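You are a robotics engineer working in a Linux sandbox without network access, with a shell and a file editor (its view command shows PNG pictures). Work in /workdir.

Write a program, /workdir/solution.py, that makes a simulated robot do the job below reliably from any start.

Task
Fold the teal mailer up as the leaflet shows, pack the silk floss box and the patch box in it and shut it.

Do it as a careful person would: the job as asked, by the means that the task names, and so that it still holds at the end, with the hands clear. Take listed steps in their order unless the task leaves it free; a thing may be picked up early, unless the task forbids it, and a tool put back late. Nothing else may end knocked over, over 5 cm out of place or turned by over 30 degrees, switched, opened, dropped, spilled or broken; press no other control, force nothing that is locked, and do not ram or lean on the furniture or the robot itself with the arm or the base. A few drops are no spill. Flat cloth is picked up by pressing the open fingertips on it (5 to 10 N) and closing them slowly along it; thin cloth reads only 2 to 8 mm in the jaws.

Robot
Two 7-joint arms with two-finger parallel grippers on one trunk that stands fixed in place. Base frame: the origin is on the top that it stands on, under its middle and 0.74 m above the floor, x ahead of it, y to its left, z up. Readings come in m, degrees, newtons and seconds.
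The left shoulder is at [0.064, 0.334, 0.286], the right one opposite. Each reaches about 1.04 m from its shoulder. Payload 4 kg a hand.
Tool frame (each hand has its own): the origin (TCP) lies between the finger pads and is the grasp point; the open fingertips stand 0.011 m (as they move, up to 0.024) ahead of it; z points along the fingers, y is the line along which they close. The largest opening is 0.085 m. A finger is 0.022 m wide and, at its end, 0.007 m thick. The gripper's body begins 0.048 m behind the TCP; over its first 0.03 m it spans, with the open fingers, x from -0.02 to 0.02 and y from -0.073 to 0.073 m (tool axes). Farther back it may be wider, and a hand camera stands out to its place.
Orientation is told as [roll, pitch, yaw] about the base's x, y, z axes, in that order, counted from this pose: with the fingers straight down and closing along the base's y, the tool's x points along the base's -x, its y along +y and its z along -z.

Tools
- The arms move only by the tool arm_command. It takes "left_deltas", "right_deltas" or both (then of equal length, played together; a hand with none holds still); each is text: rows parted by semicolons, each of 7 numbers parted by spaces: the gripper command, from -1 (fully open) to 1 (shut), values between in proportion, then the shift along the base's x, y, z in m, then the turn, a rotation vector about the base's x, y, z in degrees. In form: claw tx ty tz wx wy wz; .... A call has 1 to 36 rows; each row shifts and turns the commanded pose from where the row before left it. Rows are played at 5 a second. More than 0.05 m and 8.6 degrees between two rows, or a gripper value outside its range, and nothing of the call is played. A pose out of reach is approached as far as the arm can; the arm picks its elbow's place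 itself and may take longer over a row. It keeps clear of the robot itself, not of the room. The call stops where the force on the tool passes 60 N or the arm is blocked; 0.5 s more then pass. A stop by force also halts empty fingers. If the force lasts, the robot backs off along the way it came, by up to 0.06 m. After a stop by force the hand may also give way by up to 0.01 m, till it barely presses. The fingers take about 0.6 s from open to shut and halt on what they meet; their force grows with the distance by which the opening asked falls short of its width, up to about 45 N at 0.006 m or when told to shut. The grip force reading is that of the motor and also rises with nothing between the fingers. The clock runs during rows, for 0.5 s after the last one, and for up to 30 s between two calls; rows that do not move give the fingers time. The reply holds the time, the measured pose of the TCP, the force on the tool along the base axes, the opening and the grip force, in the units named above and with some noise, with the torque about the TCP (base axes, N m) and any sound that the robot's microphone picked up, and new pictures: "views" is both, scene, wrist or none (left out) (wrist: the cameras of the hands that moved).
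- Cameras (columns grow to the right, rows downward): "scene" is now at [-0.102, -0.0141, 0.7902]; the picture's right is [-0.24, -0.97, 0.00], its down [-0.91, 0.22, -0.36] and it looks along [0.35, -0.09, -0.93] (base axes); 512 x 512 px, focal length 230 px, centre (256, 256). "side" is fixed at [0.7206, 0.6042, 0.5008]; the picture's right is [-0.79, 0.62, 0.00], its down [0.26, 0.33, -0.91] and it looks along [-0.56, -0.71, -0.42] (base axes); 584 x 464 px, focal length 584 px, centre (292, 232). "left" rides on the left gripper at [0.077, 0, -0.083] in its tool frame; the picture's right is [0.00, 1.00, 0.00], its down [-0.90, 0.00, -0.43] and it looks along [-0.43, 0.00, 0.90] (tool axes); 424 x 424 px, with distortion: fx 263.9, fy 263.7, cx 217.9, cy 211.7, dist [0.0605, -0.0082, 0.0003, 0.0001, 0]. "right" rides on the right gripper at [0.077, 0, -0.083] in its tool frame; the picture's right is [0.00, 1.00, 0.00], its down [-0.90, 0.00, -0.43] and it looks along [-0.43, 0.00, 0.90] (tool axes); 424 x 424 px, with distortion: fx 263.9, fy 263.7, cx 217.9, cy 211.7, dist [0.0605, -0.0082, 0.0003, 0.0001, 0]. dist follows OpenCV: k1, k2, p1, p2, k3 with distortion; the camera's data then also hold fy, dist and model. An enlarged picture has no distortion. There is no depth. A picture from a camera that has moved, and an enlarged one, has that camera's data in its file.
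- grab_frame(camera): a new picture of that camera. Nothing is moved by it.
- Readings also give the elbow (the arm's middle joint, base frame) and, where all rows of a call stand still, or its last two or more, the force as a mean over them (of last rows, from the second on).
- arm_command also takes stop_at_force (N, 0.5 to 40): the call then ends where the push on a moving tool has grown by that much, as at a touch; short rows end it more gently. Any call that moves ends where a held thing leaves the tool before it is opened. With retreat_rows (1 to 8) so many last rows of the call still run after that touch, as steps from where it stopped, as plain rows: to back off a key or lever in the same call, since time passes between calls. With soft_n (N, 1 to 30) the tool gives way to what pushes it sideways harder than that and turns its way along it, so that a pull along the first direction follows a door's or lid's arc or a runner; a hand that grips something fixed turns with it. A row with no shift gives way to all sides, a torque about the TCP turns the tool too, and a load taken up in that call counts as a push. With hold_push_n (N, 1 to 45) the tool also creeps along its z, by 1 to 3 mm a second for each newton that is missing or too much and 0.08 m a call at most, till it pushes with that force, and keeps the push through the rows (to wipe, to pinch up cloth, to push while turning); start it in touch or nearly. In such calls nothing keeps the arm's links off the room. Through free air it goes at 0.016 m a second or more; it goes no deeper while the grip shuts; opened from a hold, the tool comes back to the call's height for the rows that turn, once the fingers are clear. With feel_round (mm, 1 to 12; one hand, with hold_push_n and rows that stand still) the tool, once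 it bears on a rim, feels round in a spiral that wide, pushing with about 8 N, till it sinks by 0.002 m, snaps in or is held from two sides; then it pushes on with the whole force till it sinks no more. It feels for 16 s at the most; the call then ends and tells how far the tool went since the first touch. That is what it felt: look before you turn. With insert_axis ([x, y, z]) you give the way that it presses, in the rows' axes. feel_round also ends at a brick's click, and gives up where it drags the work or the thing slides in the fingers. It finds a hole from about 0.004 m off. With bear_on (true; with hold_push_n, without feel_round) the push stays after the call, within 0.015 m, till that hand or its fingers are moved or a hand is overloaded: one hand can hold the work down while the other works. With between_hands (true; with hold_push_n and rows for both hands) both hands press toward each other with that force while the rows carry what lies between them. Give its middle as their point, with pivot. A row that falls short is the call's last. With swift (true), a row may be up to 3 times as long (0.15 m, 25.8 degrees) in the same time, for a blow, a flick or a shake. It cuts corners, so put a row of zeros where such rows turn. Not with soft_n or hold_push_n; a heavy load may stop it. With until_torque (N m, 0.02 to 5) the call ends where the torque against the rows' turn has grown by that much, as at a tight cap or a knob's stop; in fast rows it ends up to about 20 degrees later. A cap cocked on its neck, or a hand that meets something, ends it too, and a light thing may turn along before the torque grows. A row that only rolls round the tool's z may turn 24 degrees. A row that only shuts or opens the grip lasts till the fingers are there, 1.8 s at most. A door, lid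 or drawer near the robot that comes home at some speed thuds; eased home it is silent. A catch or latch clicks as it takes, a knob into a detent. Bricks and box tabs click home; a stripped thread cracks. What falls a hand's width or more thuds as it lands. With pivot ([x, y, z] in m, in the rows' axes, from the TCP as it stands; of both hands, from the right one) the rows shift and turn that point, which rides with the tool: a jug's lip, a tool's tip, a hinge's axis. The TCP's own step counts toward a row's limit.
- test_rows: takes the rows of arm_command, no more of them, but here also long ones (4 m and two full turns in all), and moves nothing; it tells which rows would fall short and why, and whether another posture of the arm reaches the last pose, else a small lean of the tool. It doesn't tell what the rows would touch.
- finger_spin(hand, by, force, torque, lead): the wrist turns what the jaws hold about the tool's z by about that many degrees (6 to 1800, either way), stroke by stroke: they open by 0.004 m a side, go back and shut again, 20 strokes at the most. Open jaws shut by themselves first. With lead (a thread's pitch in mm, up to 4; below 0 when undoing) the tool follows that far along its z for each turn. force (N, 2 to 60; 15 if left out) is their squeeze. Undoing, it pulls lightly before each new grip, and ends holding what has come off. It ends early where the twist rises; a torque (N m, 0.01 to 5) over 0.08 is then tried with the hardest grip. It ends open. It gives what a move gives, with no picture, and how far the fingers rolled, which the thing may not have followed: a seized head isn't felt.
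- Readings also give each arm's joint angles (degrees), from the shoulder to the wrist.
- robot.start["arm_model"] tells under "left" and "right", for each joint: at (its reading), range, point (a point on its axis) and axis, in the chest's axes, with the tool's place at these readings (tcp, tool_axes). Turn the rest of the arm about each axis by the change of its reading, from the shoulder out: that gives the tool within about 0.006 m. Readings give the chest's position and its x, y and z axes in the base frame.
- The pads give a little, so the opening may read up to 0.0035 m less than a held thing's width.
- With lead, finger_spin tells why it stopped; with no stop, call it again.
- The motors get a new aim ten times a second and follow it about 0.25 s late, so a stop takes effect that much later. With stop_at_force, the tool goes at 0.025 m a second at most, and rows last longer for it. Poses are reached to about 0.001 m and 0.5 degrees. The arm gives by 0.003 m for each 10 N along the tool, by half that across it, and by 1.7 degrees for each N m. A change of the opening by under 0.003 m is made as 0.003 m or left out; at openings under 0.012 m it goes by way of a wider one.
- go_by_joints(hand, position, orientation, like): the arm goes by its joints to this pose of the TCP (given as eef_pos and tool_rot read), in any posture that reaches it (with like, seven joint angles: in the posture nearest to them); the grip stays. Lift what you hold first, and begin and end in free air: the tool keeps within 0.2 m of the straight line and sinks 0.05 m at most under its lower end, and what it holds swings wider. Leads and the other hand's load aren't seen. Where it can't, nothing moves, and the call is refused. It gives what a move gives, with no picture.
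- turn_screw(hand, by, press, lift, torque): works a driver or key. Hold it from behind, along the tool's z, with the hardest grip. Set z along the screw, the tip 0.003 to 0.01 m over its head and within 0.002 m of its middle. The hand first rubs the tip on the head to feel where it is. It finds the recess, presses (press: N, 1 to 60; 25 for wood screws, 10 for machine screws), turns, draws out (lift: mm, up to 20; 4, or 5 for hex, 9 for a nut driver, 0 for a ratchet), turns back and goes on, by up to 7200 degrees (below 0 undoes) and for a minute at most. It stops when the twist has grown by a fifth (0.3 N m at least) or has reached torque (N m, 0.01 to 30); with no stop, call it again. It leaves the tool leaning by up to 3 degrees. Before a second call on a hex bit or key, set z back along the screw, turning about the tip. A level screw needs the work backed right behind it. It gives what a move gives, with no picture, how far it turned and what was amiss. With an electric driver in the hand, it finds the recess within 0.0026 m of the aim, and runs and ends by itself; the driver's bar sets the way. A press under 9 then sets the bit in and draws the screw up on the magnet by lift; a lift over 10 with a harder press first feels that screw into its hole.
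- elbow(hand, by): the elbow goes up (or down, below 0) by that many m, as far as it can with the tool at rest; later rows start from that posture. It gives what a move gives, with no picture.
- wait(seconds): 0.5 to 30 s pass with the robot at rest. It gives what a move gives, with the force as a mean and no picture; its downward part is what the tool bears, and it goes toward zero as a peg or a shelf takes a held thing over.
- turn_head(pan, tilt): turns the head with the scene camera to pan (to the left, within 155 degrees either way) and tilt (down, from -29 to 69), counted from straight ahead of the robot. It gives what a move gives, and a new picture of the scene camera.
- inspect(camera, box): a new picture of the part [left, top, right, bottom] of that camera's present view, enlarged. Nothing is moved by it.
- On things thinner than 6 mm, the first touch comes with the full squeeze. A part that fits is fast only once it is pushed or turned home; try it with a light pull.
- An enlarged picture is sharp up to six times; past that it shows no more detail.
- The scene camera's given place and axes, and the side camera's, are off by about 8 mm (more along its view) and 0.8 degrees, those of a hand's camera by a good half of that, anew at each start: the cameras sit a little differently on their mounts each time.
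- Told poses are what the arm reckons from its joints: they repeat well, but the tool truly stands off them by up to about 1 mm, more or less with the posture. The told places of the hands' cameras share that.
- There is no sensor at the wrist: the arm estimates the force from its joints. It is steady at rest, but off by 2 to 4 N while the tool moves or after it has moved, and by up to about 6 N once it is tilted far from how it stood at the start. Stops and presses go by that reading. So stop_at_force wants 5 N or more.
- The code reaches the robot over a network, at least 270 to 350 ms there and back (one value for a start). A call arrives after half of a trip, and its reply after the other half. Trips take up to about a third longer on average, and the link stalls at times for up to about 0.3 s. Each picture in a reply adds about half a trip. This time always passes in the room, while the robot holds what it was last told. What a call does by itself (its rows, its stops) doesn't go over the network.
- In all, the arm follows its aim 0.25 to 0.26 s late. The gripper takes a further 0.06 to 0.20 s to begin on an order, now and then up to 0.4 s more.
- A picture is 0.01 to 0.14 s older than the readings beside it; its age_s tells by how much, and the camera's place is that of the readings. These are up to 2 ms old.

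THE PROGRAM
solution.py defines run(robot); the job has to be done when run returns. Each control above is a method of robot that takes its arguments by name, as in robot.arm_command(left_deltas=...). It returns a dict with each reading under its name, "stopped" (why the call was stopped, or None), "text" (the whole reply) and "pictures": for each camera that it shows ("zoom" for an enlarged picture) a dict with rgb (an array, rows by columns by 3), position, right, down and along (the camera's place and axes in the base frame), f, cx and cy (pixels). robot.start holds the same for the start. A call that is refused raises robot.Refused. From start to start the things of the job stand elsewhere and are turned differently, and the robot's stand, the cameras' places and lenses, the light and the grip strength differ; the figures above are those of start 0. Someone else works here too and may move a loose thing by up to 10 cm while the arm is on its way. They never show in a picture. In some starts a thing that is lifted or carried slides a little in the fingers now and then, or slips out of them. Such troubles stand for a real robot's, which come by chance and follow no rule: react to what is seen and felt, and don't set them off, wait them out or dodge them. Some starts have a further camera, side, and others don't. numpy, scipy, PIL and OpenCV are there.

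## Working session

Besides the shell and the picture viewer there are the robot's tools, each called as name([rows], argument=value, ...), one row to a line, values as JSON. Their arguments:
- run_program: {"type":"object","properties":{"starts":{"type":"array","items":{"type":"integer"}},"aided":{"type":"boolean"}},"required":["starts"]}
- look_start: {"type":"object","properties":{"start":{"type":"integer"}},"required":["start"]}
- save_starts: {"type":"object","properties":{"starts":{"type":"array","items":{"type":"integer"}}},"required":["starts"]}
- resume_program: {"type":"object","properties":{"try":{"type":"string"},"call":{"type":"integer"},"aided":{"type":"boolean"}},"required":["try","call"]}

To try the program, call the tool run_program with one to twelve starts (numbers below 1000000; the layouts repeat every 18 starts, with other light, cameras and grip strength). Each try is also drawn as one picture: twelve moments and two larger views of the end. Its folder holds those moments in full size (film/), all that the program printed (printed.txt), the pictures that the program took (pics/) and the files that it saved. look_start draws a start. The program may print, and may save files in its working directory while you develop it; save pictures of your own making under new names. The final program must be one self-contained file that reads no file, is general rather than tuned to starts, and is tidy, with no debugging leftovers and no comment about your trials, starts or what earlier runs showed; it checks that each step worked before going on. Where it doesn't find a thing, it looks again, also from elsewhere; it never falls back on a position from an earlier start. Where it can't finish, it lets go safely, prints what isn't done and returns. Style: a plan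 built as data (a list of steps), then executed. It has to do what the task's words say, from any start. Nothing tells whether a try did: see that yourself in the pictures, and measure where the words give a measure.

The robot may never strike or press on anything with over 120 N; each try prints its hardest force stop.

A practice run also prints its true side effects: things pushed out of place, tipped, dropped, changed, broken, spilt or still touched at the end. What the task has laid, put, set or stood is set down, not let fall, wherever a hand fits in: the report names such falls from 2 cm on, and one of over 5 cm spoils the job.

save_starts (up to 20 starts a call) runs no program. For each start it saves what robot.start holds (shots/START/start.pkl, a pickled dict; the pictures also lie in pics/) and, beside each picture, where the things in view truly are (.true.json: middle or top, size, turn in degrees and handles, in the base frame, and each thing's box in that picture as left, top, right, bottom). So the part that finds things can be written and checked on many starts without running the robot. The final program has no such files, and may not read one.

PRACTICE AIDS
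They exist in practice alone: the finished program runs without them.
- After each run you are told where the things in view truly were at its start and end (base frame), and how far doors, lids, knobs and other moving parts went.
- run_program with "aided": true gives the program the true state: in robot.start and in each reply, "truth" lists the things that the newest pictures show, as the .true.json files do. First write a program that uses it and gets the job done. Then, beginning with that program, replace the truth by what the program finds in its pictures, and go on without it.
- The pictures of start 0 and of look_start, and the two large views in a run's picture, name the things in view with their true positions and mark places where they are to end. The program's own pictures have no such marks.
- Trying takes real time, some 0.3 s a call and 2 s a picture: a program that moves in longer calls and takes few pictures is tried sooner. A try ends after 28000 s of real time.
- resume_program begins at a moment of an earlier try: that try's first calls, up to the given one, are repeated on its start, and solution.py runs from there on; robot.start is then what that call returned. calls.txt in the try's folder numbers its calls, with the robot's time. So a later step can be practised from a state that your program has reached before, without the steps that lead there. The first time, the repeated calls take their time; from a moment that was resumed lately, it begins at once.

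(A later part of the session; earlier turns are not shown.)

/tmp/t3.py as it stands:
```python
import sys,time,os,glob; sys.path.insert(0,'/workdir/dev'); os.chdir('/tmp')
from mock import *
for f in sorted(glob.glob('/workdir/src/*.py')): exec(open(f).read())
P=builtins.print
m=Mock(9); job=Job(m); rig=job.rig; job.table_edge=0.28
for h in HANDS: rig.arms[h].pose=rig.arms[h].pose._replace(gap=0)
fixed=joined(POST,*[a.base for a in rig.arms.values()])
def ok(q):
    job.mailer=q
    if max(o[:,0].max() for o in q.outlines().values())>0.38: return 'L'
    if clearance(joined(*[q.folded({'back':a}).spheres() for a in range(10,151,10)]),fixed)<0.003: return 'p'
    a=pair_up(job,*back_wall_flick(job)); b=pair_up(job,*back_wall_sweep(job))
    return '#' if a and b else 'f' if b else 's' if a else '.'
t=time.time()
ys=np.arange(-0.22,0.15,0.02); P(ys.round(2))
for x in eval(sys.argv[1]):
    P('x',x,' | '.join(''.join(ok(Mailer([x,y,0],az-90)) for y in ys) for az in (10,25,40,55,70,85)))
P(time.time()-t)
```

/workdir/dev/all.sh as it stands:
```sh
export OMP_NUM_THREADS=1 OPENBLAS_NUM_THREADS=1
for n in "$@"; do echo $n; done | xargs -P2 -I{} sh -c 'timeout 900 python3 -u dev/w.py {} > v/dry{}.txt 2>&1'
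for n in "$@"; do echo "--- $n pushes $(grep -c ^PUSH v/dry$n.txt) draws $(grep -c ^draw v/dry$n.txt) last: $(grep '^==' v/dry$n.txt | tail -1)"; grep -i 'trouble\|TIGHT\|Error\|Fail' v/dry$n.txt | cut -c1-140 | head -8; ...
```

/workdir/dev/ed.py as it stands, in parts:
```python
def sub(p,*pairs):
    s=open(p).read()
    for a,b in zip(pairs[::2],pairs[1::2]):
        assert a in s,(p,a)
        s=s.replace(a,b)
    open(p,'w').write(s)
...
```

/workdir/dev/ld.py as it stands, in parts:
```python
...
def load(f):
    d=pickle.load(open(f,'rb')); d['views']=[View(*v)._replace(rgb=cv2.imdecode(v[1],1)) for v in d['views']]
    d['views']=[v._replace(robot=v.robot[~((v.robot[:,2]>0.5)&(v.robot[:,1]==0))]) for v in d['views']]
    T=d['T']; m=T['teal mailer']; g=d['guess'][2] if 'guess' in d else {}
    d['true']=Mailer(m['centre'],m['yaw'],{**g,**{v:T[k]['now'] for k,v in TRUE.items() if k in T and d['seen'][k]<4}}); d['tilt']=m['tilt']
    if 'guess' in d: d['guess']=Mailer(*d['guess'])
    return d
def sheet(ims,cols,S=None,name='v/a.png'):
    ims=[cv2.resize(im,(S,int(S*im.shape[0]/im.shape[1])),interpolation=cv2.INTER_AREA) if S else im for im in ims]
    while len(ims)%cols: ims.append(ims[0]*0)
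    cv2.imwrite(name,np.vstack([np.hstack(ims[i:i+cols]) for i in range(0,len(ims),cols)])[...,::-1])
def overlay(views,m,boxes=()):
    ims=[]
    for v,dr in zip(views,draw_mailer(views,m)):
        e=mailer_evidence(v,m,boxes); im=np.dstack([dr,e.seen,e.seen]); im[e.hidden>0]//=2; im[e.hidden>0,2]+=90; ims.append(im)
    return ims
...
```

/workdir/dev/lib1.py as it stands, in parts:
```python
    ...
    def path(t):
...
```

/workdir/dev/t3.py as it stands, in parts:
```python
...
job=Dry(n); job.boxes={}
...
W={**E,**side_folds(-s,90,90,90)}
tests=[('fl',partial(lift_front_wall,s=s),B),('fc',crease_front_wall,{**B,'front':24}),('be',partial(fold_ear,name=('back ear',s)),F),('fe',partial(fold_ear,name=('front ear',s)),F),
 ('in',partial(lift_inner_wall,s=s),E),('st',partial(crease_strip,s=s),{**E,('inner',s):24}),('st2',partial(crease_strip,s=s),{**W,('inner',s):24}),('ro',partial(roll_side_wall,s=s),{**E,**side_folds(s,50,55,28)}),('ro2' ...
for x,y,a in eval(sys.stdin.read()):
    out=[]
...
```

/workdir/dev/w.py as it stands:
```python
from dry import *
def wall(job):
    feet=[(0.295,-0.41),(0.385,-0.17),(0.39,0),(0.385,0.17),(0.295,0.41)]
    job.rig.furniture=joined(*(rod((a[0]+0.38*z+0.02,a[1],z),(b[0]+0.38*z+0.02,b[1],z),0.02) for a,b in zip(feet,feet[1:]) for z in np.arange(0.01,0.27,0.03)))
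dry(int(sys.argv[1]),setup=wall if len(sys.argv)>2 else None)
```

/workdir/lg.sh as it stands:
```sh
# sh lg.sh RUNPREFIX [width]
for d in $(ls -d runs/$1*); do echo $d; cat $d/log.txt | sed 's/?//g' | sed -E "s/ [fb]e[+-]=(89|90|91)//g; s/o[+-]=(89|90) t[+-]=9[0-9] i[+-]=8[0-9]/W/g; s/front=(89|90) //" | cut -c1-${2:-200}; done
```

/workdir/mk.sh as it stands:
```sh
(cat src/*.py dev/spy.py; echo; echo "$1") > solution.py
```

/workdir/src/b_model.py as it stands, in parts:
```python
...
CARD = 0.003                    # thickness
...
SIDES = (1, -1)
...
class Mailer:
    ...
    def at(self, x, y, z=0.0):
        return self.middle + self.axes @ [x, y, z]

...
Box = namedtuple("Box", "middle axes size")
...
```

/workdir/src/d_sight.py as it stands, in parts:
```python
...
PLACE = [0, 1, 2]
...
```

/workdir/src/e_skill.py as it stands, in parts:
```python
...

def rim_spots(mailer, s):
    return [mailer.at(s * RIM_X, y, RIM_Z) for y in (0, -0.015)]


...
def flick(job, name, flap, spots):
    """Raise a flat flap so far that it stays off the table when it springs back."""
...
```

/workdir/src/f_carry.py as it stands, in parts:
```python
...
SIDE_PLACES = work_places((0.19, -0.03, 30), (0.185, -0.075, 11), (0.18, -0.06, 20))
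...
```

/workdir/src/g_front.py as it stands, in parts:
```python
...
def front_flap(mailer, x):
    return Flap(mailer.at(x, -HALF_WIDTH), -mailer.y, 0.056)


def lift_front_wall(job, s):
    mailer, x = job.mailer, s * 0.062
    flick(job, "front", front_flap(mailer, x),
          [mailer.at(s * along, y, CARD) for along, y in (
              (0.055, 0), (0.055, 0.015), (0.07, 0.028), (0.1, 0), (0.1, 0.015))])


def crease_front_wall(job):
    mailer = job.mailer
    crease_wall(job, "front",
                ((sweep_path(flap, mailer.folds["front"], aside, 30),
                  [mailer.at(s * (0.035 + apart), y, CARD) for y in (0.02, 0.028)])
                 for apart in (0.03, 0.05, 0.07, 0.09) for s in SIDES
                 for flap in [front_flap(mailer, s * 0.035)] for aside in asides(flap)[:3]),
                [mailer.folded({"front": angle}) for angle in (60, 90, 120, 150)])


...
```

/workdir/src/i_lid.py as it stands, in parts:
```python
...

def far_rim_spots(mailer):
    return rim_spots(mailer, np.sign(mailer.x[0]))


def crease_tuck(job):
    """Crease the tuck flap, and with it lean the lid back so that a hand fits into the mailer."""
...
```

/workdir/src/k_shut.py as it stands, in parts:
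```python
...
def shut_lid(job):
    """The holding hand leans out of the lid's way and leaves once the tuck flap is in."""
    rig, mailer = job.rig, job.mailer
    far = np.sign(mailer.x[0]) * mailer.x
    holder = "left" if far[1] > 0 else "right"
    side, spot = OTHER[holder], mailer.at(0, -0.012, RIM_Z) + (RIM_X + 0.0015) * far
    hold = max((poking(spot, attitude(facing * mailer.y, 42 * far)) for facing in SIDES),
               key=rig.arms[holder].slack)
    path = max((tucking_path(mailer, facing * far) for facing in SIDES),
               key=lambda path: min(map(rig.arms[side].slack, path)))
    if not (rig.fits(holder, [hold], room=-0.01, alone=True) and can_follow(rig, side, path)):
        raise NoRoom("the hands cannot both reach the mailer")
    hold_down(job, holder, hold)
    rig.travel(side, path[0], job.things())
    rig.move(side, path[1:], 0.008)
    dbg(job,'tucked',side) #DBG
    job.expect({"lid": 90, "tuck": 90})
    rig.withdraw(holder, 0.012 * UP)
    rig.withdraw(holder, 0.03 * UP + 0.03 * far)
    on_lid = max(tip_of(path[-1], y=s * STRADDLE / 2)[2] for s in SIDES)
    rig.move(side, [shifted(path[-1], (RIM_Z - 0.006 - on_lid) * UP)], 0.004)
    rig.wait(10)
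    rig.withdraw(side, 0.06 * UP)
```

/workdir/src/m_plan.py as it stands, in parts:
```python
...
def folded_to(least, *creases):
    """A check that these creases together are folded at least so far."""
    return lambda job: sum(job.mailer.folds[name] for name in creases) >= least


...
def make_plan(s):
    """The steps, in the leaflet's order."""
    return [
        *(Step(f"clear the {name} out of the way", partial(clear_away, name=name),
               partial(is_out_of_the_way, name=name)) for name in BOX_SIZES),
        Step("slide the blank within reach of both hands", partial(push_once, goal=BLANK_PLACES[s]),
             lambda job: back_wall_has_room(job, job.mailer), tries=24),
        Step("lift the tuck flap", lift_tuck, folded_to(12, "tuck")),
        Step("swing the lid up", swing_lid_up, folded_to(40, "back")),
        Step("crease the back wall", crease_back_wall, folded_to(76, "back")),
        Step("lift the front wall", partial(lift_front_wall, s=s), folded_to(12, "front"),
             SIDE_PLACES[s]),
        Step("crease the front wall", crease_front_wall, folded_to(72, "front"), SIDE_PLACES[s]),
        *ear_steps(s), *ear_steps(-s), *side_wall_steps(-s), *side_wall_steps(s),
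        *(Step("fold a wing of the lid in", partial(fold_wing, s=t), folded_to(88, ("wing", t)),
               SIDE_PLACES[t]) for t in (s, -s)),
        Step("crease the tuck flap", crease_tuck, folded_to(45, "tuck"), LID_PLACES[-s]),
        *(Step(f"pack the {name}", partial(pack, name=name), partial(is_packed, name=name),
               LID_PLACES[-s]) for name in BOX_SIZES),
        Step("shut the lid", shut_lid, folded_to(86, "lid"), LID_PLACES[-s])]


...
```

```bash
cd /workdir && export OMP_NUM_THREADS=1 OPENBLAS_NUM_THREADS=1; python3 - <<'EOF'
import sys; sys.path.insert(0,'dev')
from ed import *
sub('src/g_front.py','''def lift_front_wall(job, s):
    mailer, x = job.mailer, s * 0.062
    flick(job, "front", front_flap(mailer, x),''','''def lift_front_wall(job):
    mailer, s = job.mailer, end_ahead(job.mailer)
    flick(job, "front", front_flap(mailer, s * 0.062),''',
'''                  [mailer.at(s * (0.035 + apart), y, CARD) for y in (0.02, 0.028)])
                 for apart in (0.03, 0.05, 0.07, 0.09) for s in SIDES
''','''                  [mailer.at(s * x, y, CARD) for y in (0.02, 0.028)])
                 for x in (0.085, 0.105, 0.135, 0.16) for s in SIDES
''')
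sub('src/e_skill.py','''def rim_spots(''','''def end_ahead(mailer):
    return np.sign(mailer.x[0])


def rim_spots(''')
sub('src/e_wall.py','far = np.sign(mailer.x[0])','far = end_ahead(mailer)')
sub('src/i_lid.py','''def far_rim_spots(mailer):
    return rim_spots(mailer, np.sign(mailer.x[0]))


''','','far_rim_spots(mailer)','rim_spots(mailer, end_ahead(mailer))')
sub('src/k_shut.py','np.sign(mailer.x[0])','end_ahead(mailer)')
sub('src/m_plan.py','''partial(lift_front_wall, s=s), folded_to(12, "front"),
             SIDE_PLACES[s]),''','''lift_front_wall, folded_to(12, "front"), either_side),''','folded_to(72, "front"), SIDE_PLACES[s])','folded_to(72, "front"), either_side)',
'''order."""
''','''order."""
    either_side = [place for pair in zip(SIDE_PLACES[s], SIDE_PLACES[-s]) for place in pair]
''')
sub('dev/t3.py','partial(lift_front_wall,s=s)','lift_front_wall')
EOF
sh mk.sh ""; sh dev/all.sh 8 7 0 12; grep -A1 'crease the front' v/dry{8,7,0,12}.txt | cut -c1-150
```

```text
--- 8 pushes 4 draws 10 last: == raise a side wall 199
trouble with the step 'lift the front wall': the hands cannot both reach the mailer
trouble with the step 'raise a side wall': the hands cannot both reach the mailer
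trouble with the step 'raise a side wall': the hands cannot both reach the mailer
trouble with the step 'raise a side wall': the hands cannot both reach the mailer
trouble with the step 'raise a side wall': the hands cannot both reach the mailer
trouble with the step 'raise a side wall': the hands cannot both reach the mailer
trouble with the step 'raise a side wall': the hands cannot both reach the mailer
    raise Failure(f"it did not work in {step.tries} tries")
--- 7 pushes 8 draws 7 last: == shut the lid 335
trouble with the step 'raise a side wall': the hands cannot both reach the mailer
--- 0 pushes 5 draws 6 last: == shut the lid 310
--- 12 pushes 3 draws 7 last: == shut the lid 312
trouble with the step 'raise a side wall': the hands cannot both reach the mailer
v/dry8.txt:== crease the front wall 86
v/dry8.txt-hold left [0.1019 0.0301 0.0086] [-0.5  -0.28 -0.82] [-0.8  0.5  0.3] work [ 0.035  -0.1223  0.0461] [-0.43  0.25 -0.87]
--
v/dry7.txt:== crease the front wall 105
v/dry7.txt-hold left [-0.1353  0.0304  0.0065] [-0.27  0.14 -0.95] [-0.8  0.5  0.3] work [-0.035  -0.1223  0.0461] [-0.43  0.25 -0.87]
--
v/dry0.txt:== crease the front wall 87
v/dry0.txt-hold right [-0.1019  0.0301  0.0086] [-0.5   0.28 -0.82] [-0.8 -0.5  0.3] work [-0.035  -0.1223  0.0461] [-0.43 -0.25 -0.87]
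--
v/dry12.txt:== crease the front wall 84
v/dry12.txt-hold right [-0.1019  0.0301  0.0086] [-0.5   0.28 -0.82] [-0.8 -0.5  0.3] work [-0.035  -0.1223  0.0461] [-0.43 -0.25 -0.87]
```

```bash
cd /workdir && export OMP_NUM_THREADS=1 OPENBLAS_NUM_THREADS=1; sed -i "s/^for x,y,a in eval/if os.environ.get('T'): tests=[t for t in tests if t[0] in os.environ['T'].split()]\nfor x,y,a in eval/" dev/t3.py;  C="[(x,y,a) for x in (0.165,0.18) for y in (0.06,0.09,0.12,0.15) for a in (0,6,12)]"
(echo $C | T="st st2" timeout 550 python3 -u dev/t3.py 8 1 > v/dry9.txt 2>&1 &) ; echo $C | T="st st2" timeout 550 python3 -u dev/t3.py 15 -1 t > v/dry8.txt 2>&1; while pgrep -f dev/t3.py >/dev/null; do sleep 1; done; paste v/dry9.txt v/dry8.txt
```

```text
8 1 0.165 0.06 0 .. ... 0.046	15 -1 0.165 0.06 0 .. ... 0.046
8 1 0.165 0.06 6 .. ... 0.051	15 -1 0.165 0.06 6 .. ... 0.051
8 1 0.165 0.06 12 .. ... 0.055	15 -1 0.165 0.06 12 .. ... 0.055
8 1 0.165 0.09 0 .. ... 0.046	15 -1 0.165 0.09 0 .. ... 0.046
8 1 0.165 0.09 6 .. ... 0.054	15 -1 0.165 0.09 6 .. ... 0.054
8 1 0.165 0.09 12 .. ... 0.062	15 -1 0.165 0.09 12 .. ... 0.062
8 1 0.165 0.12 0 .. ... 0.046	15 -1 0.165 0.12 0 .. ... 0.046
8 1 0.165 0.12 6 .. ... 0.052	15 -1 0.165 0.12 6 .. ... 0.053
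8 1 0.165 0.12 12 st ... 0.055	15 -1 0.165 0.12 12 st ... 0.055
8 1 0.165 0.15 0 .. ... 0.03	15 -1 0.165 0.15 0 .. ... 0.03
8 1 0.165 0.15 6 st ... 0.026	15 -1 0.165 0.15 6 st ... 0.026
8 1 0.165 0.15 12 st ... 0.027	15 -1 0.165 0.15 12 st ... 0.027
8 1 0.18 0.06 0 .. ... 0.061	15 -1 0.18 0.06 0 .. ... 0.061
8 1 0.18 0.06 6 .. ... 0.066	15 -1 0.18 0.06 6 .. ... 0.066
8 1 0.18 0.06 12 .. ... 0.07	15 -1 0.18 0.06 12 .. ... 0.07
8 1 0.18 0.09 0 .. ... 0.061	15 -1 0.18 0.09 0 .. ... 0.061
8 1 0.18 0.09 6 .. ... 0.069	15 -1 0.18 0.09 6 .. ... 0.069
8 1 0.18 0.09 12 .. ... 0.076	15 -1 0.18 0.09 12 .. ... 0.076
8 1 0.18 0.12 0 .. ... 0.061	15 -1 0.18 0.12 0 .. ... 0.061
8 1 0.18 0.12 6 .. ... 0.06	15 -1 0.18 0.12 6 .. ... 0.06
8 1 0.18 0.12 12 st ... 0.06	15 -1 0.18 0.12 12 st ... 0.06
8 1 0.18 0.15 0 .. ... 0.041	15 -1 0.18 0.15 0 .. ... 0.041
8 1 0.18 0.15 6 .. ... 0.036	15 -1 0.18 0.15 6 .. ... 0.036
8 1 0.18 0.15 12 st ... 0.034	15 -1 0.18 0.15 12 st ... 0.034
```

```bash
cd /workdir && sed -i 's/SIDE_PLACES = work_places(.*/SIDE_PLACES = work_places((0.19, -0.03, 30), (0.18, -0.08, 6), (0.18, -0.06, 18))/' src/f_carry.py && sh mk.sh "" && sh dev/all.sh 8 15; grep -A2 'raise a side\|roll a side' v/dry8.txt | cut -c1-150
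```

```text
--- 8 pushes 4 draws 9 last: == shut the lid 328
trouble with the step 'lift the front wall': the hands cannot both reach the mailer
trouble with the step 'raise a side wall': the hands cannot both reach the mailer
--- 15 pushes 4 draws 7 last: == shut the lid 315
trouble with the step 'raise a side wall': the hands cannot both reach the mailer
== raise a side wall 175
trouble with the step 'raise a side wall': the hands cannot both reach the mailer
== raise a side wall 175
draw right 0 0.055
hold right [-0.0454 -0.0046  0.005 ] [-0.17  0.   -0.98] [ 1.  -0.1 -0.2] work [ 0.2197 -0.01    0.0475] [-0.36 -0.44 -0.82]
--
== roll a side wall in and lock it 193
hold right [-0.1301  0.004   0.0056] [-0.44  0.   -0.9 ] [ 0.1  1.  -0. ] work [0.1639 0.     0.1122] [-0.31 -0.3  -0.9 ]
   0.5s {'slack': ((6.1), 'right', 195, (0.173, -0.209, 0.018)), 'room': (0.03, 'left', 198, (0.194, -0.01, 0.031))}
--
== raise a side wall 223
hold left [ 0.0878 -0.0111  0.0627] [-0.41 -0.14 -0.9 ] [-0.5  0.9  0.1] work [-0.2197 -0.01    0.0475] [-0.51  0.26 -0.82]
   0.7s {'slack': ((9.9), 'left', 225, (0.166, 0.115, 0.075)), 'room': (0.021, 'right', 229, (0.242, -0.025, 0.08))}
== roll a side wall in and lock it 235
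hold left [ 0.0814 -0.0051  0.0649] [-0.41 -0.14 -0.9 ] [ 0.8  0.5 -0.4] work [-0.1639 -0.      0.1122] [-0.4   0.15 -0.9 ]
   0.5s {'slack': ((10.7), 'left', 237, (0.164, 0.106, 0.078)), 'room': (0.019, 'right', 240, (0.231, -0.028, 0.031))}
```

run_program(starts=[0,5,3,1], aided=true)

```text
start 0: the program ran to its end; ended at 1342 s after 534 calls; force stops 0; side effects: none; picture: runs/082_start0/film.png
truly, at the start (base frame, m): teal mailer middle [0.137, -0.084, 0.002], turned 110.0 degrees; silk floss box middle [0.19, -0.372, 0.008], turned -155.0 degrees; teal mailer inside top [0.134, -0.085, 0.003], turned 110.0 degrees; patch box middle [0.172, 0.259, 0.008], turned 173.0 degrees; teal mailer front wall middle [0.208, -0.058, 0.002], turned to 0.0 degrees (shut 90.0, open 0.0); teal mailer left front ear middle [0.242, -0.152, 0.002], turned to -0.0 degrees (shut 90.0, open 0.0); teal mailer right front ear middle [0.172, 0.036, 0.002], turned to -0.0 degrees (shut 90.0, open 0.0); teal mailer left outer wall middle [0.176, -0.189, 0.002], turned to -0.0 degrees (shut 90.0, open 0.0); teal mailer right outer wall middle [0.098, 0.021, 0.002], turned to -0.0 degrees (shut 90.0, open 0.0); teal mailer left wall top middle [0.187, -0.219, 0.002], turned to -0.0 degrees (shut 90.0, open 0.0); teal mailer right wall top middle [0.087, 0.051, 0.002], turned to -0.0 degrees (shut 90.0, open 0.0); teal mailer left inner wall middle [0.198, -0.248, 0.002], turned to -0.0 degrees (shut 90.0, open 0.0); teal mailer right inner wall middle [0.077, 0.08, 0.002], turned to -0.0 degrees (shut 90.0, open 0.0); teal mailer back wall middle [0.066, -0.11, 0.002], turned to -0.0 degrees (shut 90.0, open 0.0); teal mailer left back ear middle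 [0.102, -0.204, 0.002], turned to 0.0 degrees (shut 90.0, open 0.0); teal mailer right back ear middle [0.033, -0.016, 0.002], turned to 0.0 degrees (shut 90.0, open 0.0)
truly, at the end (base frame, m): teal mailer middle [0.191, 0.061, 0.002], turned 63.0 degrees; silk floss box middle [0.193, 0.063, 0.011], turned -119.0 degrees; teal mailer inside top [0.188, 0.063, 0.003], turned 63.0 degrees; patch box middle [0.19, 0.061, 0.027], turned -117.0 degrees; teal mailer right wall top middle [0.227, 0.133, 0.058], turned to 94.2 degrees (shut 90.0, open 0.0); teal mailer right lid wing middle [0.22, 0.123, 0.036], turned to 101.0 degrees (shut 90.0, open 0.0); teal mailer right outer wall middle [0.229, 0.136, 0.03], turned to 89.5 degrees (shut 90.0, open 0.0); teal mailer right inner wall middle [0.225, 0.13, 0.03], turned to 85.0 degrees (shut 90.0, open 0.0); teal mailer right front ear middle [0.251, 0.121, 0.029], turned to 89.4 degrees (shut 90.0, open 0.0); teal mailer lid middle [0.191, 0.061, 0.056], turned to 91.5 degrees (shut 90.0, open 0.0); teal mailer right back ear middle [0.203, 0.145, 0.028], turned to 89.4 degrees (shut 90.0, open 0.0); teal mailer front wall middle [0.234, 0.04, 0.03], turned to 89.3 degrees (shut 90.0, open 0.0); teal mailer tuck flap middle [0.231, 0.041, 0.029], turned to 88.0 degrees (shut 90.0, open 0.0); teal mailer back wall middle [0.149, 0.082, 0.03], turned to 91.2 degrees (shut 90.0, open 0.0); teal mailer left wall top middle [0.155, -0.01, 0.058], turned to 94.2 degrees (shut 90.0, open 0.0); teal mailer left front ear middle [0.18, -0.023, 0.029], turned to 89.4 degrees (shut 90.0, open 0.0)
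truly, parts that move: teal mailer front wall turns from 90 (shut) to 0 (open) degrees: 0 at the start, 0 to 150.4 on the way, 89.3 at the end; teal mailer left front ear turns from 90 (shut) to 0 (open) degrees: -0 at the start, -43.3 to 169.9 on the way, 89.4 at the end; teal mailer right front ear turns from 90 (shut) to 0 (open) degrees: -0 at the start, -43.3 to 172 on the way, 89.4 at the end; teal mailer left outer wall turns from 90 (shut) to 0 (open) degrees: -0 at the start, -4.6 to 90.5 on the way, 89.5 at the end; teal mailer right outer wall turns from 90 (shut) to 0 (open) degrees: -0 at the start, -0.1 to 90.6 on the way, 89.5 at the end; teal mailer left wall top turns from 90 (shut) to 0 (open) degrees: -0 at the start, -0 to 94.9 on the way, 94.2 at the end; teal mailer right wall top turns from 90 (shut) to 0 (open) degrees: -0 at the start, -0 to 95 on the way, 94.2 at the end; teal mailer left inner wall turns from 90 (shut) to 0 (open) degrees: -0 at the start, -0 to 110.4 on the way, 85 at the end

start 5: the program ran to its end; ended at 1455 s after 578 calls; force stops 0; side effects: none; picture: runs/082_start5/film.png
truly, at the start (base frame, m): teal mailer middle [0.117, 0.184, 0.002], turned 10.0 degrees; silk floss box middle [0.107, 0.622, 0.008], turned 160.0 degrees; teal mailer inside top [0.116, 0.188, 0.003], turned 10.0 degrees; patch box middle [0.063, -0.111, 0.008], turned 91.0 degrees; mailer leaflet middle [0.489, 0.185, 0.133], turned -88.0 degrees; ribbon reel middle [0.59, 0.029, 0.531], turned -96.0 degrees; teal mailer right front ear middle [0.229, 0.128, 0.002], turned to -0.0 degrees (shut 90.0, open 0.0); teal mailer right inner wall middle [0.289, 0.214, 0.002], turned to -0.0 degrees (shut 90.0,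 open 0.0); teal mailer right wall top middle [0.259, 0.208, 0.002], turned to -0.0 degrees (shut 90.0, open 0.0); teal mailer right outer wall middle [0.227, 0.203, 0.002], turned to -0.0 degrees (shut 90.0, open 0.0); ribbon reel middle [0.59, 0.221, 0.531], turned -90.0 degrees; teal mailer front wall middle [0.13, 0.109, 0.002], turned to 0.0 degrees (shut 90.0, open 0.0); teal mailer right back ear middle [0.203, 0.274, 0.002], turned to 0.0 degrees (shut 90.0, open 0.0); carded pouch middle [0.531, -0.282, 0.026], turned -87.0 degrees; teal mailer tuck flap middle [0.08, 0.402, 0.002], turned to -0.0 degrees (shut 90.0, open 0.0); carded pouch middle [0.531, -0.281, 0.009], turned -91.0 degrees
truly, at the end (base frame, m): teal mailer middle [0.195, -0.058, 0.002], turned 118.0 degrees; silk floss box middle [0.196, -0.058, 0.011], turned -59.0 degrees; teal mailer inside top [0.191, -0.06, 0.003], turned 118.0 degrees; patch box middle [0.195, -0.058, 0.027], turned 118.0 degrees; teal mailer left wall top middle [0.232, -0.129, 0.058], turned to 94.7 degrees (shut 90.0, open 0.0); teal mailer left lid wing middle [0.225, -0.119, 0.036], turned to 101.0 degrees (shut 90.0, open 0.0); teal mailer left outer wall middle [0.234, -0.132, 0.03], turned to 89.5 degrees (shut 90.0, open 0.0); teal mailer left inner wall middle [0.231, -0.126, 0.03], turned to 84.6 degrees (shut 90.0, open 0.0); teal mailer left front ear middle [0.257, -0.116, 0.029], turned to 89.4 degrees (shut 90.0, open 0.0); teal mailer left back ear middle [0.209, -0.141, 0.028], turned to 89.4 degrees (shut 90.0, open 0.0); teal mailer lid middle [0.195, -0.058, 0.056], turned to 91.5 degrees (shut 90.0, open 0.0); mailer leaflet middle [0.489, 0.185, 0.133], turned -88.0 degrees; teal mailer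 front wall middle [0.237, -0.036, 0.03], turned to 89.1 degrees (shut 90.0, open 0.0); teal mailer back wall middle [0.153, -0.08, 0.03], turned to 91.3 degrees (shut 90.0, open 0.0); teal mailer tuck flap middle [0.234, -0.037, 0.029], turned to 88.0 degrees (shut 90.0, open 0.0); teal mailer right wall top middle [0.157, 0.013, 0.058], turned to 94.3 degrees (shut 90.0, open 0.0)
truly, parts that move: teal mailer right front ear turns from 90 (shut) to 0 (open) degrees: -0 at the start, -35.5 to 161.8 on the way, 89.4 at the end; teal mailer right inner wall turns from 90 (shut) to 0 (open) degrees: -0 at the start, -0 to 109 on the way, 84.9 at the end; teal mailer right wall top turns from 90 (shut) to 0 (open) degrees: -0 at the start, -0 to 94.9 on the way, 94.3 at the end; teal mailer right outer wall turns from 90 (shut) to 0 (open) degrees: -0 at the start, -4.8 to 90.5 on the way, 89.5 at the end; teal mailer front wall turns from 90 (shut) to 0 (open) degrees: 0 at the start, -0.3 to 150.2 on the way, 89.1 at the end; teal mailer right back ear turns from 90 (shut) to 0 (open) degrees: 0 at the start, -22.2 to 162.7 on the way, 89.4 at the end; teal mailer tuck flap turns from 90 (shut) to 0 (open) degrees: -0 at the start, -0 to 114.1 on the way, 88 at the end; teal mailer left front ear turns from 90 (shut) to 0 (open) degrees: -0 at the start, -35.5 to 172 on the way, 89.4 at the end

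start 3: the program ran to its end; ended at 199 s after 81 calls; force stops 0; side effects: none; picture: runs/082_start3/film.png
truly, at the start (base frame, m): teal mailer middle [0.117, -0.149, 0.002], turned 155.0 degrees; silk floss box middle [0.142, 0.108, 0.008], turned 77.0 degrees; teal mailer inside top [0.115, -0.153, 0.003], turned 155.0 degrees; patch box middle [0.143, -0.681, 0.008], turned -105.0 degrees; ribbon reel middle [0.59, -0.102, 0.531], turned -85.0 degrees; ribbon reel middle [0.59, -0.279, 0.531], turned -90.0 degrees; mailer leaflet middle [0.485, -0.28, 0.133], turned -90.0 degrees; bead pot middle [0.573, 0.09, 0.031], turned -83.0 degrees; teal mailer left front ear middle [0.24, -0.125, 0.002], turned to -0.0 degrees (shut 90.0, open 0.0); teal mailer left inner wall middle [0.275, -0.224, 0.002], turned to -0.0 degrees (shut 90.0, open 0.0); teal mailer left wall top middle [0.247, -0.211, 0.002], turned to -0.0 degrees (shut 90.0, open 0.0); teal mailer left outer wall middle [0.218, -0.197, 0.002], turned to -0.0 degrees (shut 90.0, open 0.0); sequin pot middle [0.568, 0.21, 0.031], turned -104.0 degrees
truly, at the end (base frame, m): teal mailer middle [0.151, -0.085, 0.002], turned 155.0 degrees; silk floss box middle [0.182, -0.559, 0.008], turned 31.0 degrees; teal mailer inside top [0.149, -0.089, 0.003], turned 155.0 degrees; patch box middle [0.143, -0.681, 0.008], turned -105.0 degrees; mailer leaflet middle [0.485, -0.28, 0.133], turned -90.0 degrees; teal mailer left lid wing middle [0.172, -0.261, 0.002], turned to 0.1 degrees (shut 90.0, open 0.0); bead pot middle [0.577, 0.32, 0.031], turned -85.0 degrees
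truly, parts that move: teal mailer left front ear turns from 90 (shut) to 0 (open) degrees: -0 at the start, -0 to 0.2 on the way, 0.2 at the end; teal mailer left inner wall turns from 90 (shut) to 0 (open) degrees: -0 at the start, -0 to -0 on the way, 0 at the end; teal mailer left wall top turns from 90 (shut) to 0 (open) degrees: -0 at the start, -0 to -0 on the way, 0 at the end; teal mailer left outer wall turns from 90 (shut) to 0 (open) degrees: -0 at the start, -0 to -0 on the way, 0 at the end; teal mailer front wall turns from 90 (shut) to 0 (open) degrees: 0 at the start, 0 to 0 on the way, -0 at the end; teal mailer left back ear turns from 90 (shut) to 0 (open) degrees: 0 at the start, 0 to 0.1 on the way, 0.1 at the end; teal mailer right front ear turns from 90 (shut) to 0 (open) degrees: -0 at the start, -0 to 0.3 on the way, 0.3 at the end; teal mailer back wall turns from 90 (shut) to 0 (open) degrees: -0 at the start, -0 to -0 on the way, -0 at the end

start 1: the program ran to its end; ended at 1408 s after 570 calls; force stops 0; side effects: none; picture: runs/082_start1/film.png
truly, at the start (base frame, m): teal mailer middle [0.194, -0.116, 0.002], turned -154.0 degrees; silk floss box middle [0.138, -0.557, 0.008], turned 18.0 degrees; teal mailer inside top [0.196, -0.119, 0.003], turned -154.0 degrees; patch box middle [0.18, 0.09, 0.008], turned 57.0 degrees; teal mailer left inner wall middle [0.351, -0.039, 0.002], turned to -0.0 degrees (shut 90.0, open 0.0); teal mailer left wall top middle [0.323, -0.052, 0.002], turned to -0.0 degrees (shut 90.0, open 0.0); teal mailer left back ear middle [0.317, -0.138, 0.002], turned to 0.0 degrees (shut 90.0, open 0.0); teal mailer left lid wing middle [0.344, -0.21, 0.002], turned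 to 0.0 degrees (shut 90.0, open 0.0); teal mailer left outer wall middle [0.295, -0.066, 0.002], turned to -0.0 degrees (shut 90.0, open 0.0); teal mailer left front ear middle [0.252, -0.005, 0.002], turned to -0.0 degrees (shut 90.0, open 0.0); teal mailer back wall middle [0.228, -0.184, 0.002], turned to -0.0 degrees (shut 90.0, open 0.0); teal mailer lid middle [0.261, -0.251, 0.002], turned to -0.0 degrees (shut 90.0, open 0.0)
truly, at the end (base frame, m): teal mailer middle [0.191, 0.06, 0.002], turned 61.0 degrees; silk floss box middle [0.138, -0.557, 0.008], turned 18.0 degrees; teal mailer inside top [0.188, 0.062, 0.003], turned 61.0 degrees; patch box middle [0.203, -0.632, 0.008], turned 70.0 degrees; teal mailer right lid wing middle [0.174, 0.148, 0.107], turned to 101.0 degrees (shut 90.0, open 0.0); teal mailer tuck flap middle [0.11, 0.105, 0.155], turned to 58.1 degrees (shut 90.0, open 0.0); teal mailer right wall top middle [0.231, 0.13, 0.058], turned to 94.4 degrees (shut 90.0, open 0.0); teal mailer lid middle [0.126, 0.096, 0.095], turned to -37.6 degrees (shut 90.0, open 0.0); teal mailer right outer wall middle [0.232, 0.133, 0.03], turned to 89.5 degrees (shut 90.0, open 0.0); teal mailer right inner wall middle [0.229, 0.126, 0.03], turned to 84.9 degrees (shut 90.0, open 0.0); teal mailer right front ear middle [0.254, 0.116, 0.029], turned to 89.4 degrees (shut 90.0, open 0.0); teal mailer right back ear middle [0.207, 0.143, 0.028], turned to 89.4 degrees (shut 90.0, open 0.0); teal mailer left lid wing middle [0.107, 0.029, 0.107], turned to 100.9 degrees (shut 90.0, open 0.0); teal mailer front wall middle [0.233, 0.037, 0.03], turned to 89.9 degrees (shut 90.0, open 0.0); teal mailer back wall middle [0.15, 0.083, 0.03], turned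 to 90.6 degrees (shut 90.0, open 0.0); teal mailer left wall top middle [0.152, -0.01, 0.058], turned to 94.8 degrees (shut 90.0, open 0.0)
truly, parts that move: teal mailer left inner wall turns from 90 (shut) to 0 (open) degrees: -0 at the start, -0 to 109.1 on the way, 84.5 at the end; teal mailer left wall top turns from 90 (shut) to 0 (open) degrees: -0 at the start, -0 to 94.8 on the way, 94.8 at the end; teal mailer left back ear turns from 90 (shut) to 0 (open) degrees: 0 at the start, -24.2 to 163.4 on the way, 89.4 at the end; teal mailer left lid wing turns from 90 (shut) to 0 (open) degrees: 0 at the start, 0 to 172 on the way, 100.9 at the end; teal mailer left outer wall turns from 90 (shut) to 0 (open) degrees: -0 at the start, -7.7 to 90.5 on the way, 89.5 at the end; teal mailer left front ear turns from 90 (shut) to 0 (open) degrees: -0 at the start, -43.7 to 163.2 on the way, 89.4 at the end; teal mailer back wall turns from 90 (shut) to 0 (open) degrees: -0 at the start, -0.1 to 146.5 on the way, 90.6 at the end; teal mailer lid turns from 90 (shut) to 0 (open) degrees: -0 at the start, -73.3 to 8.9 on the way, -37.6 at the end
```

```bash
cd /workdir; sh lg.sh 082_start3 220 | tail -50; sh lg.sh 082_start1 200 | tail -40
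```

```text
runs/082_start3
PLACE 0 [ 0.1105 -0.1432] 160 (array([ 0.1155, -0.1428]), 156, 'err [-1.5  6.2] 0.9 ')
cal 7 err [-0.2  0.2] -0.6  [ 3.6  -0.5  12.8  -0.07 -0.33 -0.91] [-1.    3.6  -0.9   0.25 -0.19 -0.13] [-2.3   4.5  -5.9  -0.13  0.16 -0.07]
   box 2 s 3 (array([0.144, 0.108, 0.008]), (array([2.4, 0.4, 0. ]), np.float64(-0.8), 0))
   box 3 p 3 (array([ 0.144, -0.68 ,  0.008]), (array([1.4, 1.2, 0. ]), np.float64(6.5), 0))
[23 53s] surveyed:  | [ 0.117 -0.149] 154 err [-0.2  0.2] -0.6  
== clear the silk floss box out of the way 23
   box 4 s 1 (array([0.141, 0.107, 0.008]), (array([-1., -1.,  0.]), np.float64(-0.3), 0))
   box 5 s 1 (array([0.141, 0.105, 0.008]), (array([-1.3, -2.7, -0. ]), np.float64(-0.2), 0))
box silk floss box right [-0.05 -0.2  -0.98] [-0.18 -0.11 -0.98] [ 0.1592 -0.5729  0.0078]
[33 92s] down:  | [0.117, -0.149, 0.002] 155  lag [ 1.  -0.1  0.1] gap 0.0497
   box 7 s 3 (array([ 0.184, -0.557,  0.008]), (array([1.6, 2.4, 0. ]), np.float64(0.3), 0))
[38 98s] done:  | [ 0.117 -0.148] 154 err [-0.4  0.7] -0.6  
== slide the blank within reach of both hands 38
PUSH left True 0.0 0.055 -0.0 -1.0 0.136 0.0 0.0 0.11661511035201706 -0.14829251385122352 154.4359651608744 0.149 -0.081 154
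[47 117s] done:  | [ 0.151 -0.085] 155 err [-0.3 -0.2] -0.0  
== slide the blank within reach of both hands 47
PLACE 9 [ 0.1507 -0.0852] 155 None
PLACE 10 [ 0.141  -0.0852] 160 (array([ 0.1488, -0.0837]), 156, 'err [-2.2  1.3] 0.6 ')
trouble with the step 'slide the blank within reach of both hands': the mailer has been moved
[60 147s] done:  | [ 0.151 -0.085] 155 err [-0.2 -0.2] -0.0  
== slide the blank within reach of both hands 60
PLACE 12 [ 0.1508 -0.0852] 155 None
PLACE 13 [ 0.1362 -0.0755] 160 None
trouble with the step 'slide the blank within reach of both hands': the mailer has been moved
[73 176s] done:  | [ 0.151 -0.085] 155 err [-0.3 -0.1] -0.0  
== slide the blank within reach of both hands 73
PLACE 15 [ 0.1507 -0.0851] 155 None
PLACE 16 [ 0.1361 -0.0753] 160 None
trouble with the step 'slide the blank within reach of both hands': the mailer has been moved
   ! 81 ['the left upper arm leant on something, up to 25 N', 'stops so far: 1', 'stopped in row 23 (left hand): the arm was blocked (upper arm on something outside); the commanded pose is now the measured one']
stopped: the left hand was stopped: stopped in row 23 (left hand): the arm was blocked (upper arm on something outside); the commanded pose is now the measured one; not done: slide the blank within reach of both hands, l
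   box 40 s 1 (array([ 0.138, -0.557,  0.008]), (array([-0.5,  0.4,  0. ]), np.float64(0.5), 0))
   box 41 s 1 (array([ 0.14 , -0.557,  0.008]), (array([ 2. , -0.4,  0. ]), np.float64(0.7), 0))
trouble with the step 'pack the silk floss box': the silk floss box does not stay where it is seen
[490 1185s] done: back=91 lid=-37 tuck=56 fe+=87 be+=87 w+=103 o+=91 t+=87 i+=87 fe-=86 be-=86 w-=103 o-=90 t-=89 i-=91 | [0.191 0.06 ] 61 err [-0.2 -0.1] -0.1 t+-7 t--6 
== pack the silk floss box 490
   box 43 s 1 (array([ 0.138, -0.556,  0.008]), (array([-0.4,  0.7,  0. ]), np.float64(0.6), 0))
   box 44 s 1 (array([ 0.14 , -0.557,  0.008]), (array([2.1, 0. , 0. ]), np.float64(0.5), 0))
   box 45 s 1 (array([ 0.137, -0.556,  0.008]), (array([-0.9,  0.6, -0. ]), np.float64(0.6), 0))
   box 46 s 1 (array([ 0.14 , -0.557,  0.008]), (array([ 2., -0., -0.]), np.float64(0.5), 0))
trouble with the step 'pack the silk floss box': the silk floss box does not stay where it is seen
[506 1230s] done: back=91 lid=-37 tuck=56 fe+=87 be+=87 w+=103 o+=91 t+=87 i+=87 fe-=87 be-=86 w-=103 o-=90 t-=89 i-=91 | [0.191 0.06 ] 61 err [0.  0.4] 0.1 t+-7 t--6 
== pack the silk floss box 506
   box 48 s 1 (array([ 0.138, -0.556,  0.008]), (array([-0.5,  0.7,  0. ]), np.float64(0.4), 0))
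   box 49 s 1 (array([ 0.14 , -0.557,  0.008]), (array([ 1.7, -0.2, -0. ]), np.float64(0.7), 0))
   box 50 s 1 (array([ 0.137, -0.556,  0.008]), (array([-0.6,  0.7, -0. ]), np.float64(0.6), 0))
   box 51 s 1 (array([ 0.14 , -0.557,  0.008]), (array([ 2. , -0.2, -0. ]), np.float64(0.6), 0))
trouble with the step 'pack the silk floss box': the silk floss box does not stay where it is seen
[522 1274s] done: back=91 lid=-37 tuck=56 fe+=87 be+=87 w+=103 o+=91 t+=87 i+=87 fe-=87 be-=86 w-=103 o-=90 t-=89 i-=91 | [0.191 0.06 ] 61 err [-0.3  0.3] 0.0 t+-7 t--6 
== pack the silk floss box 522
   box 53 s 1 (array([ 0.137, -0.556,  0.008]), (array([-0.6,  0.7, -0. ]), np.float64(0.5), 0))
   box 54 s 1 (array([ 0.14 , -0.557,  0.008]), (array([ 1.7, -0.4,  0. ]), np.float64(0.5), 0))
   box 55 s 1 (array([ 0.138, -0.556,  0.008]), (array([0.1, 1. , 0. ]), np.float64(0.5), 0))
   box 56 s 1 (array([ 0.14 , -0.557,  0.008]), (array([ 1.9, -0.4, -0. ]), np.float64(0.4), 0))
trouble with the step 'pack the silk floss box': the silk floss box does not stay where it is seen
[538 1318s] done: back=91 lid=-36 tuck=56 fe+=88 be+=87 w+=103 o+=91 t+=87 i+=87 fe-=86 be-=86 w-=102 o-=89 t-=88 i-=92 | [0.191 0.06 ] 61 err [0.2 0.1] -0.0 t+-7 t--7 
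== pack the silk floss box 538
   box 58 s 1 (array([ 0.138, -0.556,  0.008]), (array([-0.4,  0.6,  0. ]), np.float64(0.7), 0))
   box 59 s 1 (array([ 0.14 , -0.558,  0.008]), (array([ 1.7, -0.5, -0. ]), np.float64(0.5), 0))
   box 60 s 1 (array([ 0.138, -0.556,  0.008]), (array([-0.4,  0.7,  0. ]), np.float64(0.5), 0))
   box 61 s 1 (array([ 0.14 , -0.558,  0.008]), (array([ 1.7, -0.6, -0. ]), np.float64(0.6), 0))
trouble with the step 'pack the silk floss box': the silk floss box does not stay where it is seen
[554 1363s] done: back=91 lid=-36 tuck=56 fe+=88 be+=87 w+=103 o+=91 t+=87 i+=87 fe-=86 be-=86 w-=102 o-=89 t-=88 i-=92 | [0.191 0.06 ] 61 err [0.2 0.2] -0.0 t+-7 t--7 
== pack the silk floss box 554
   box 63 s 1 (array([ 0.138, -0.556,  0.008]), (array([-0.2,  0.8, -0. ]), np.float64(0.5), 0))
   box 64 s 1 (array([ 0.14 , -0.557,  0.008]), (array([ 2.3, -0.1, -0. ]), np.float64(0.3), 0))
   box 65 s 1 (array([ 0.137, -0.556,  0.008]), (array([-0.8,  0.8, -0. ]), np.float64(0.7), 0))
   box 66 s 1 (array([ 0.14 , -0.557,  0.008]), (array([ 2.1, -0.3,  0. ]), np.float64(0.5), 0))
trouble with the step 'pack the silk floss box': the silk floss box does not stay where it is seen
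[570 1406s] done: back=91 lid=-36 tuck=56 fe+=88 be+=87 w+=103 o+=91 t+=87 i+=87 fe-=86 be-=86 w-=102 o-=89 t-=88 i-=92 | [0.191 0.06 ] 61 err [0.2 0.2] -0.0 t+-7 t--7 
stopped: it did not work in 6 tries; not done: pack the silk floss box, pack the patch box, shut the lid
```

```bash
cd /workdir && cat > sm.sh <<'EOF'
# summary of logs: sh sm.sh RUNPREFIX
for d in $(ls -d runs/$1*); do echo "--- $d: $(grep -c '^==' $d/log.txt) tries; repeats: $(grep '^==' $d/log.txt | sed 's/ [0-9]*$//;s/== //' | uniq -c | awk '$1>1' | tr -s ' ' | tr '\n' ';')"; grep -n 'trouble\|stopped\|TIGHT\|LOST\|PLACE\|MOVED\|borne\|fits\|   !' $d/log.txt | cut -c1-${2:-170} | head -${3:-14}; done
EOF
sh sm.sh 082_start0; sh sm.sh 082_start5; grep -h '^cal' runs/082*/log.txt; grep -h 'done:' runs/082_start0/log.txt | sed 's/.*err/err/' | tr '\n' ';'
```

```text
--- runs/082_start0: 29 tries; repeats:  4 slide the blank within reach of both hands; 2 fold a front ear in; 2 fold a wing of the lid in;
1:PLACE 0 [ 0.1302 -0.084 ] 110 (array([ 0.1281, -0.0813]), 111, 'err [-8.9  2.7] 1.2 ')
10:   fits patch box []
15:PLACE 8 [ 0.1381 -0.0829] 111 (array([ 0.1392, -0.0863]), 110, 'err [ 2.2 -2.3] 0.2 ')
86:   ! 343 ['heard: click']
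101:   ! 405 ['heard: click']
--- runs/082_start5: 33 tries; repeats:  6 slide the blank within reach of both hands; 2 fold a front ear in; 2 raise a side wall; 2 fold a wing of the lid in; 2 pack the patch box;
1:PLACE 0 [0.1253 0.2025] 10 (array([0.1211, 0.2003]), 9, 'err [ 4.1 16.3] -0.6 ')
3:   fits silk floss box [(array([0.107, 0.622]), np.float64(0.96)), (array([0.107, 0.622]), np.float64(0.96))]
11:   fits patch box []
13:   fits patch box [(array([ 0.184, -0.391]), np.float64(0.81))]
93:   ! 359 ['heard: click']
102:trouble with the step 'raise a side wall': the hands cannot both reach the mailer
112:   ! 435 ['heard: click']
121:   borne 0.953
124:   borne 0.954
128:   borne 0.954
141:trouble with the step 'pack the patch box': the patch box is not in the hand
152:   borne 0.947
cal 7 err [0.8 0.8] 0.5  [ 0.4  -6.4   0.5  -0.35 -0.04 -0.5 ] [ 1.6  -4.    4.3  -0.13 -0.24  0.17] [-0.7  -0.    6.5  -0.08  0.01 -0.24]
cal 7 err [1.2 0.1] 0.4  [-4.5   0.1   2.9   0.11  0.38  0.78] [ 1.1   2.6   2.8   0.08 -0.28  0.36] [ 1.5  -0.5   5.4   0.09 -0.39  0.15]
cal 7 err [-0.2  0.2] -0.6  [ 3.6  -0.5  12.8  -0.07 -0.33 -0.91] [-1.    3.6  -0.9   0.25 -0.19 -0.13] [-2.3   4.5  -5.9  -0.13  0.16 -0.07]
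cal 7 err [0.7 0.7] -0.1  [ 3.7   2.4  22.2   0.2  -0.34  0.36] [-2.6  -1.   11.7  -0.15 -0.22  0.26] [-1.3   0.9   0.1  -0.39 -0.32  0.35]
err [1.1 1.1] 0.6  ;err [0.5 1. ] 0.1  ;err [ 0.1 -0.2] 0.1  ;err [ 0.3 -0.9] 0.4  ;err [-0.6 -1. ] -0.1  ;err [-0.7 -0.9] -0.1  ;err [-0.3 -0.2] -0.3  ;err [-0.5 -0.4] 0.1  ;err [-0.4  0.1] 0.2  ;err [-0.8  0.7] 0.7  ;err [0.1 1.1] 0.7  ;err [-0.   0.7] 0.8  ;err [-0.4  0.4] 0.6  ;err [-0.4  0.6] 0.0  ;err [0.3 0.8] 0.2  ;err [0.3 1. ] 0.2  ;err [0.1 1. ] 0.4 fe++6 ;err [0.1 0.5] 0.3 fe++6 t+-16 i++17 ;err [0.2 0.4] 0.1  ;err [-0.2 -0. ] 0.1  ;err [-0.5 -1.3] 0.2  ;err [-0.5 -0.7] 0.2  ;err [-0.7  0.1] 0.1  ;err [-0.5  0.9] -0.1 t--7 ;err [-0.2  0.9] 0.3 t--8 i-+11 ;err [-0.5  0.4] 0.3 t--9 ;err [-0.5  0.4] -0.0 t--9 ;err [-0.7  0. ] 0.1 t--9 ;err [-0.2  0.2] 0.6 t+-7 t--9 ;
```

```bash
cd /workdir && tail -12 runs/082_start3/calls.txt | cut -c1-260; cat > dev/ov.py <<'EOF'
from ld import *
ims=[]
for k in sys.argv[2:]:
    d=load(glob.glob('runs/%s/d%03d*.pkl'%(sys.argv[1],int(k)))[0]); bx=[Box(*b) for b in d.get('boxes',[])]
    for v,o in zip(d['views'],overlay(d['views'],d['guess'],bx)): ims+=[(255*(v.rgb/255.)**0.75).astype(np.uint8),o]
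sheet(ims,4 if len(ims)%6 else 6,300)
EOF
python3 dev/ov.py 082_start3 9; ls runs/082_start3/film
```

```text
70 175.6 s arm_command
71 176.0 s inspect
72 176.5 s inspect
73 177.1 s inspect
74 184.2 s arm_command
75 188.1 s arm_command
76 188.5 s inspect
77 189.0 s inspect
78 189.9 s inspect
79 192.0 s arm_command
80 193.6 s arm_command
81 199.1 s arm_command
00_0s.png
01_13s.png
02_27s.png
03_47s.png
04_74s.png
05_89s.png
06_100s.png
07_114s.png
08_133s.png
09_159s.png
10_184s.png
11_199s.png
```

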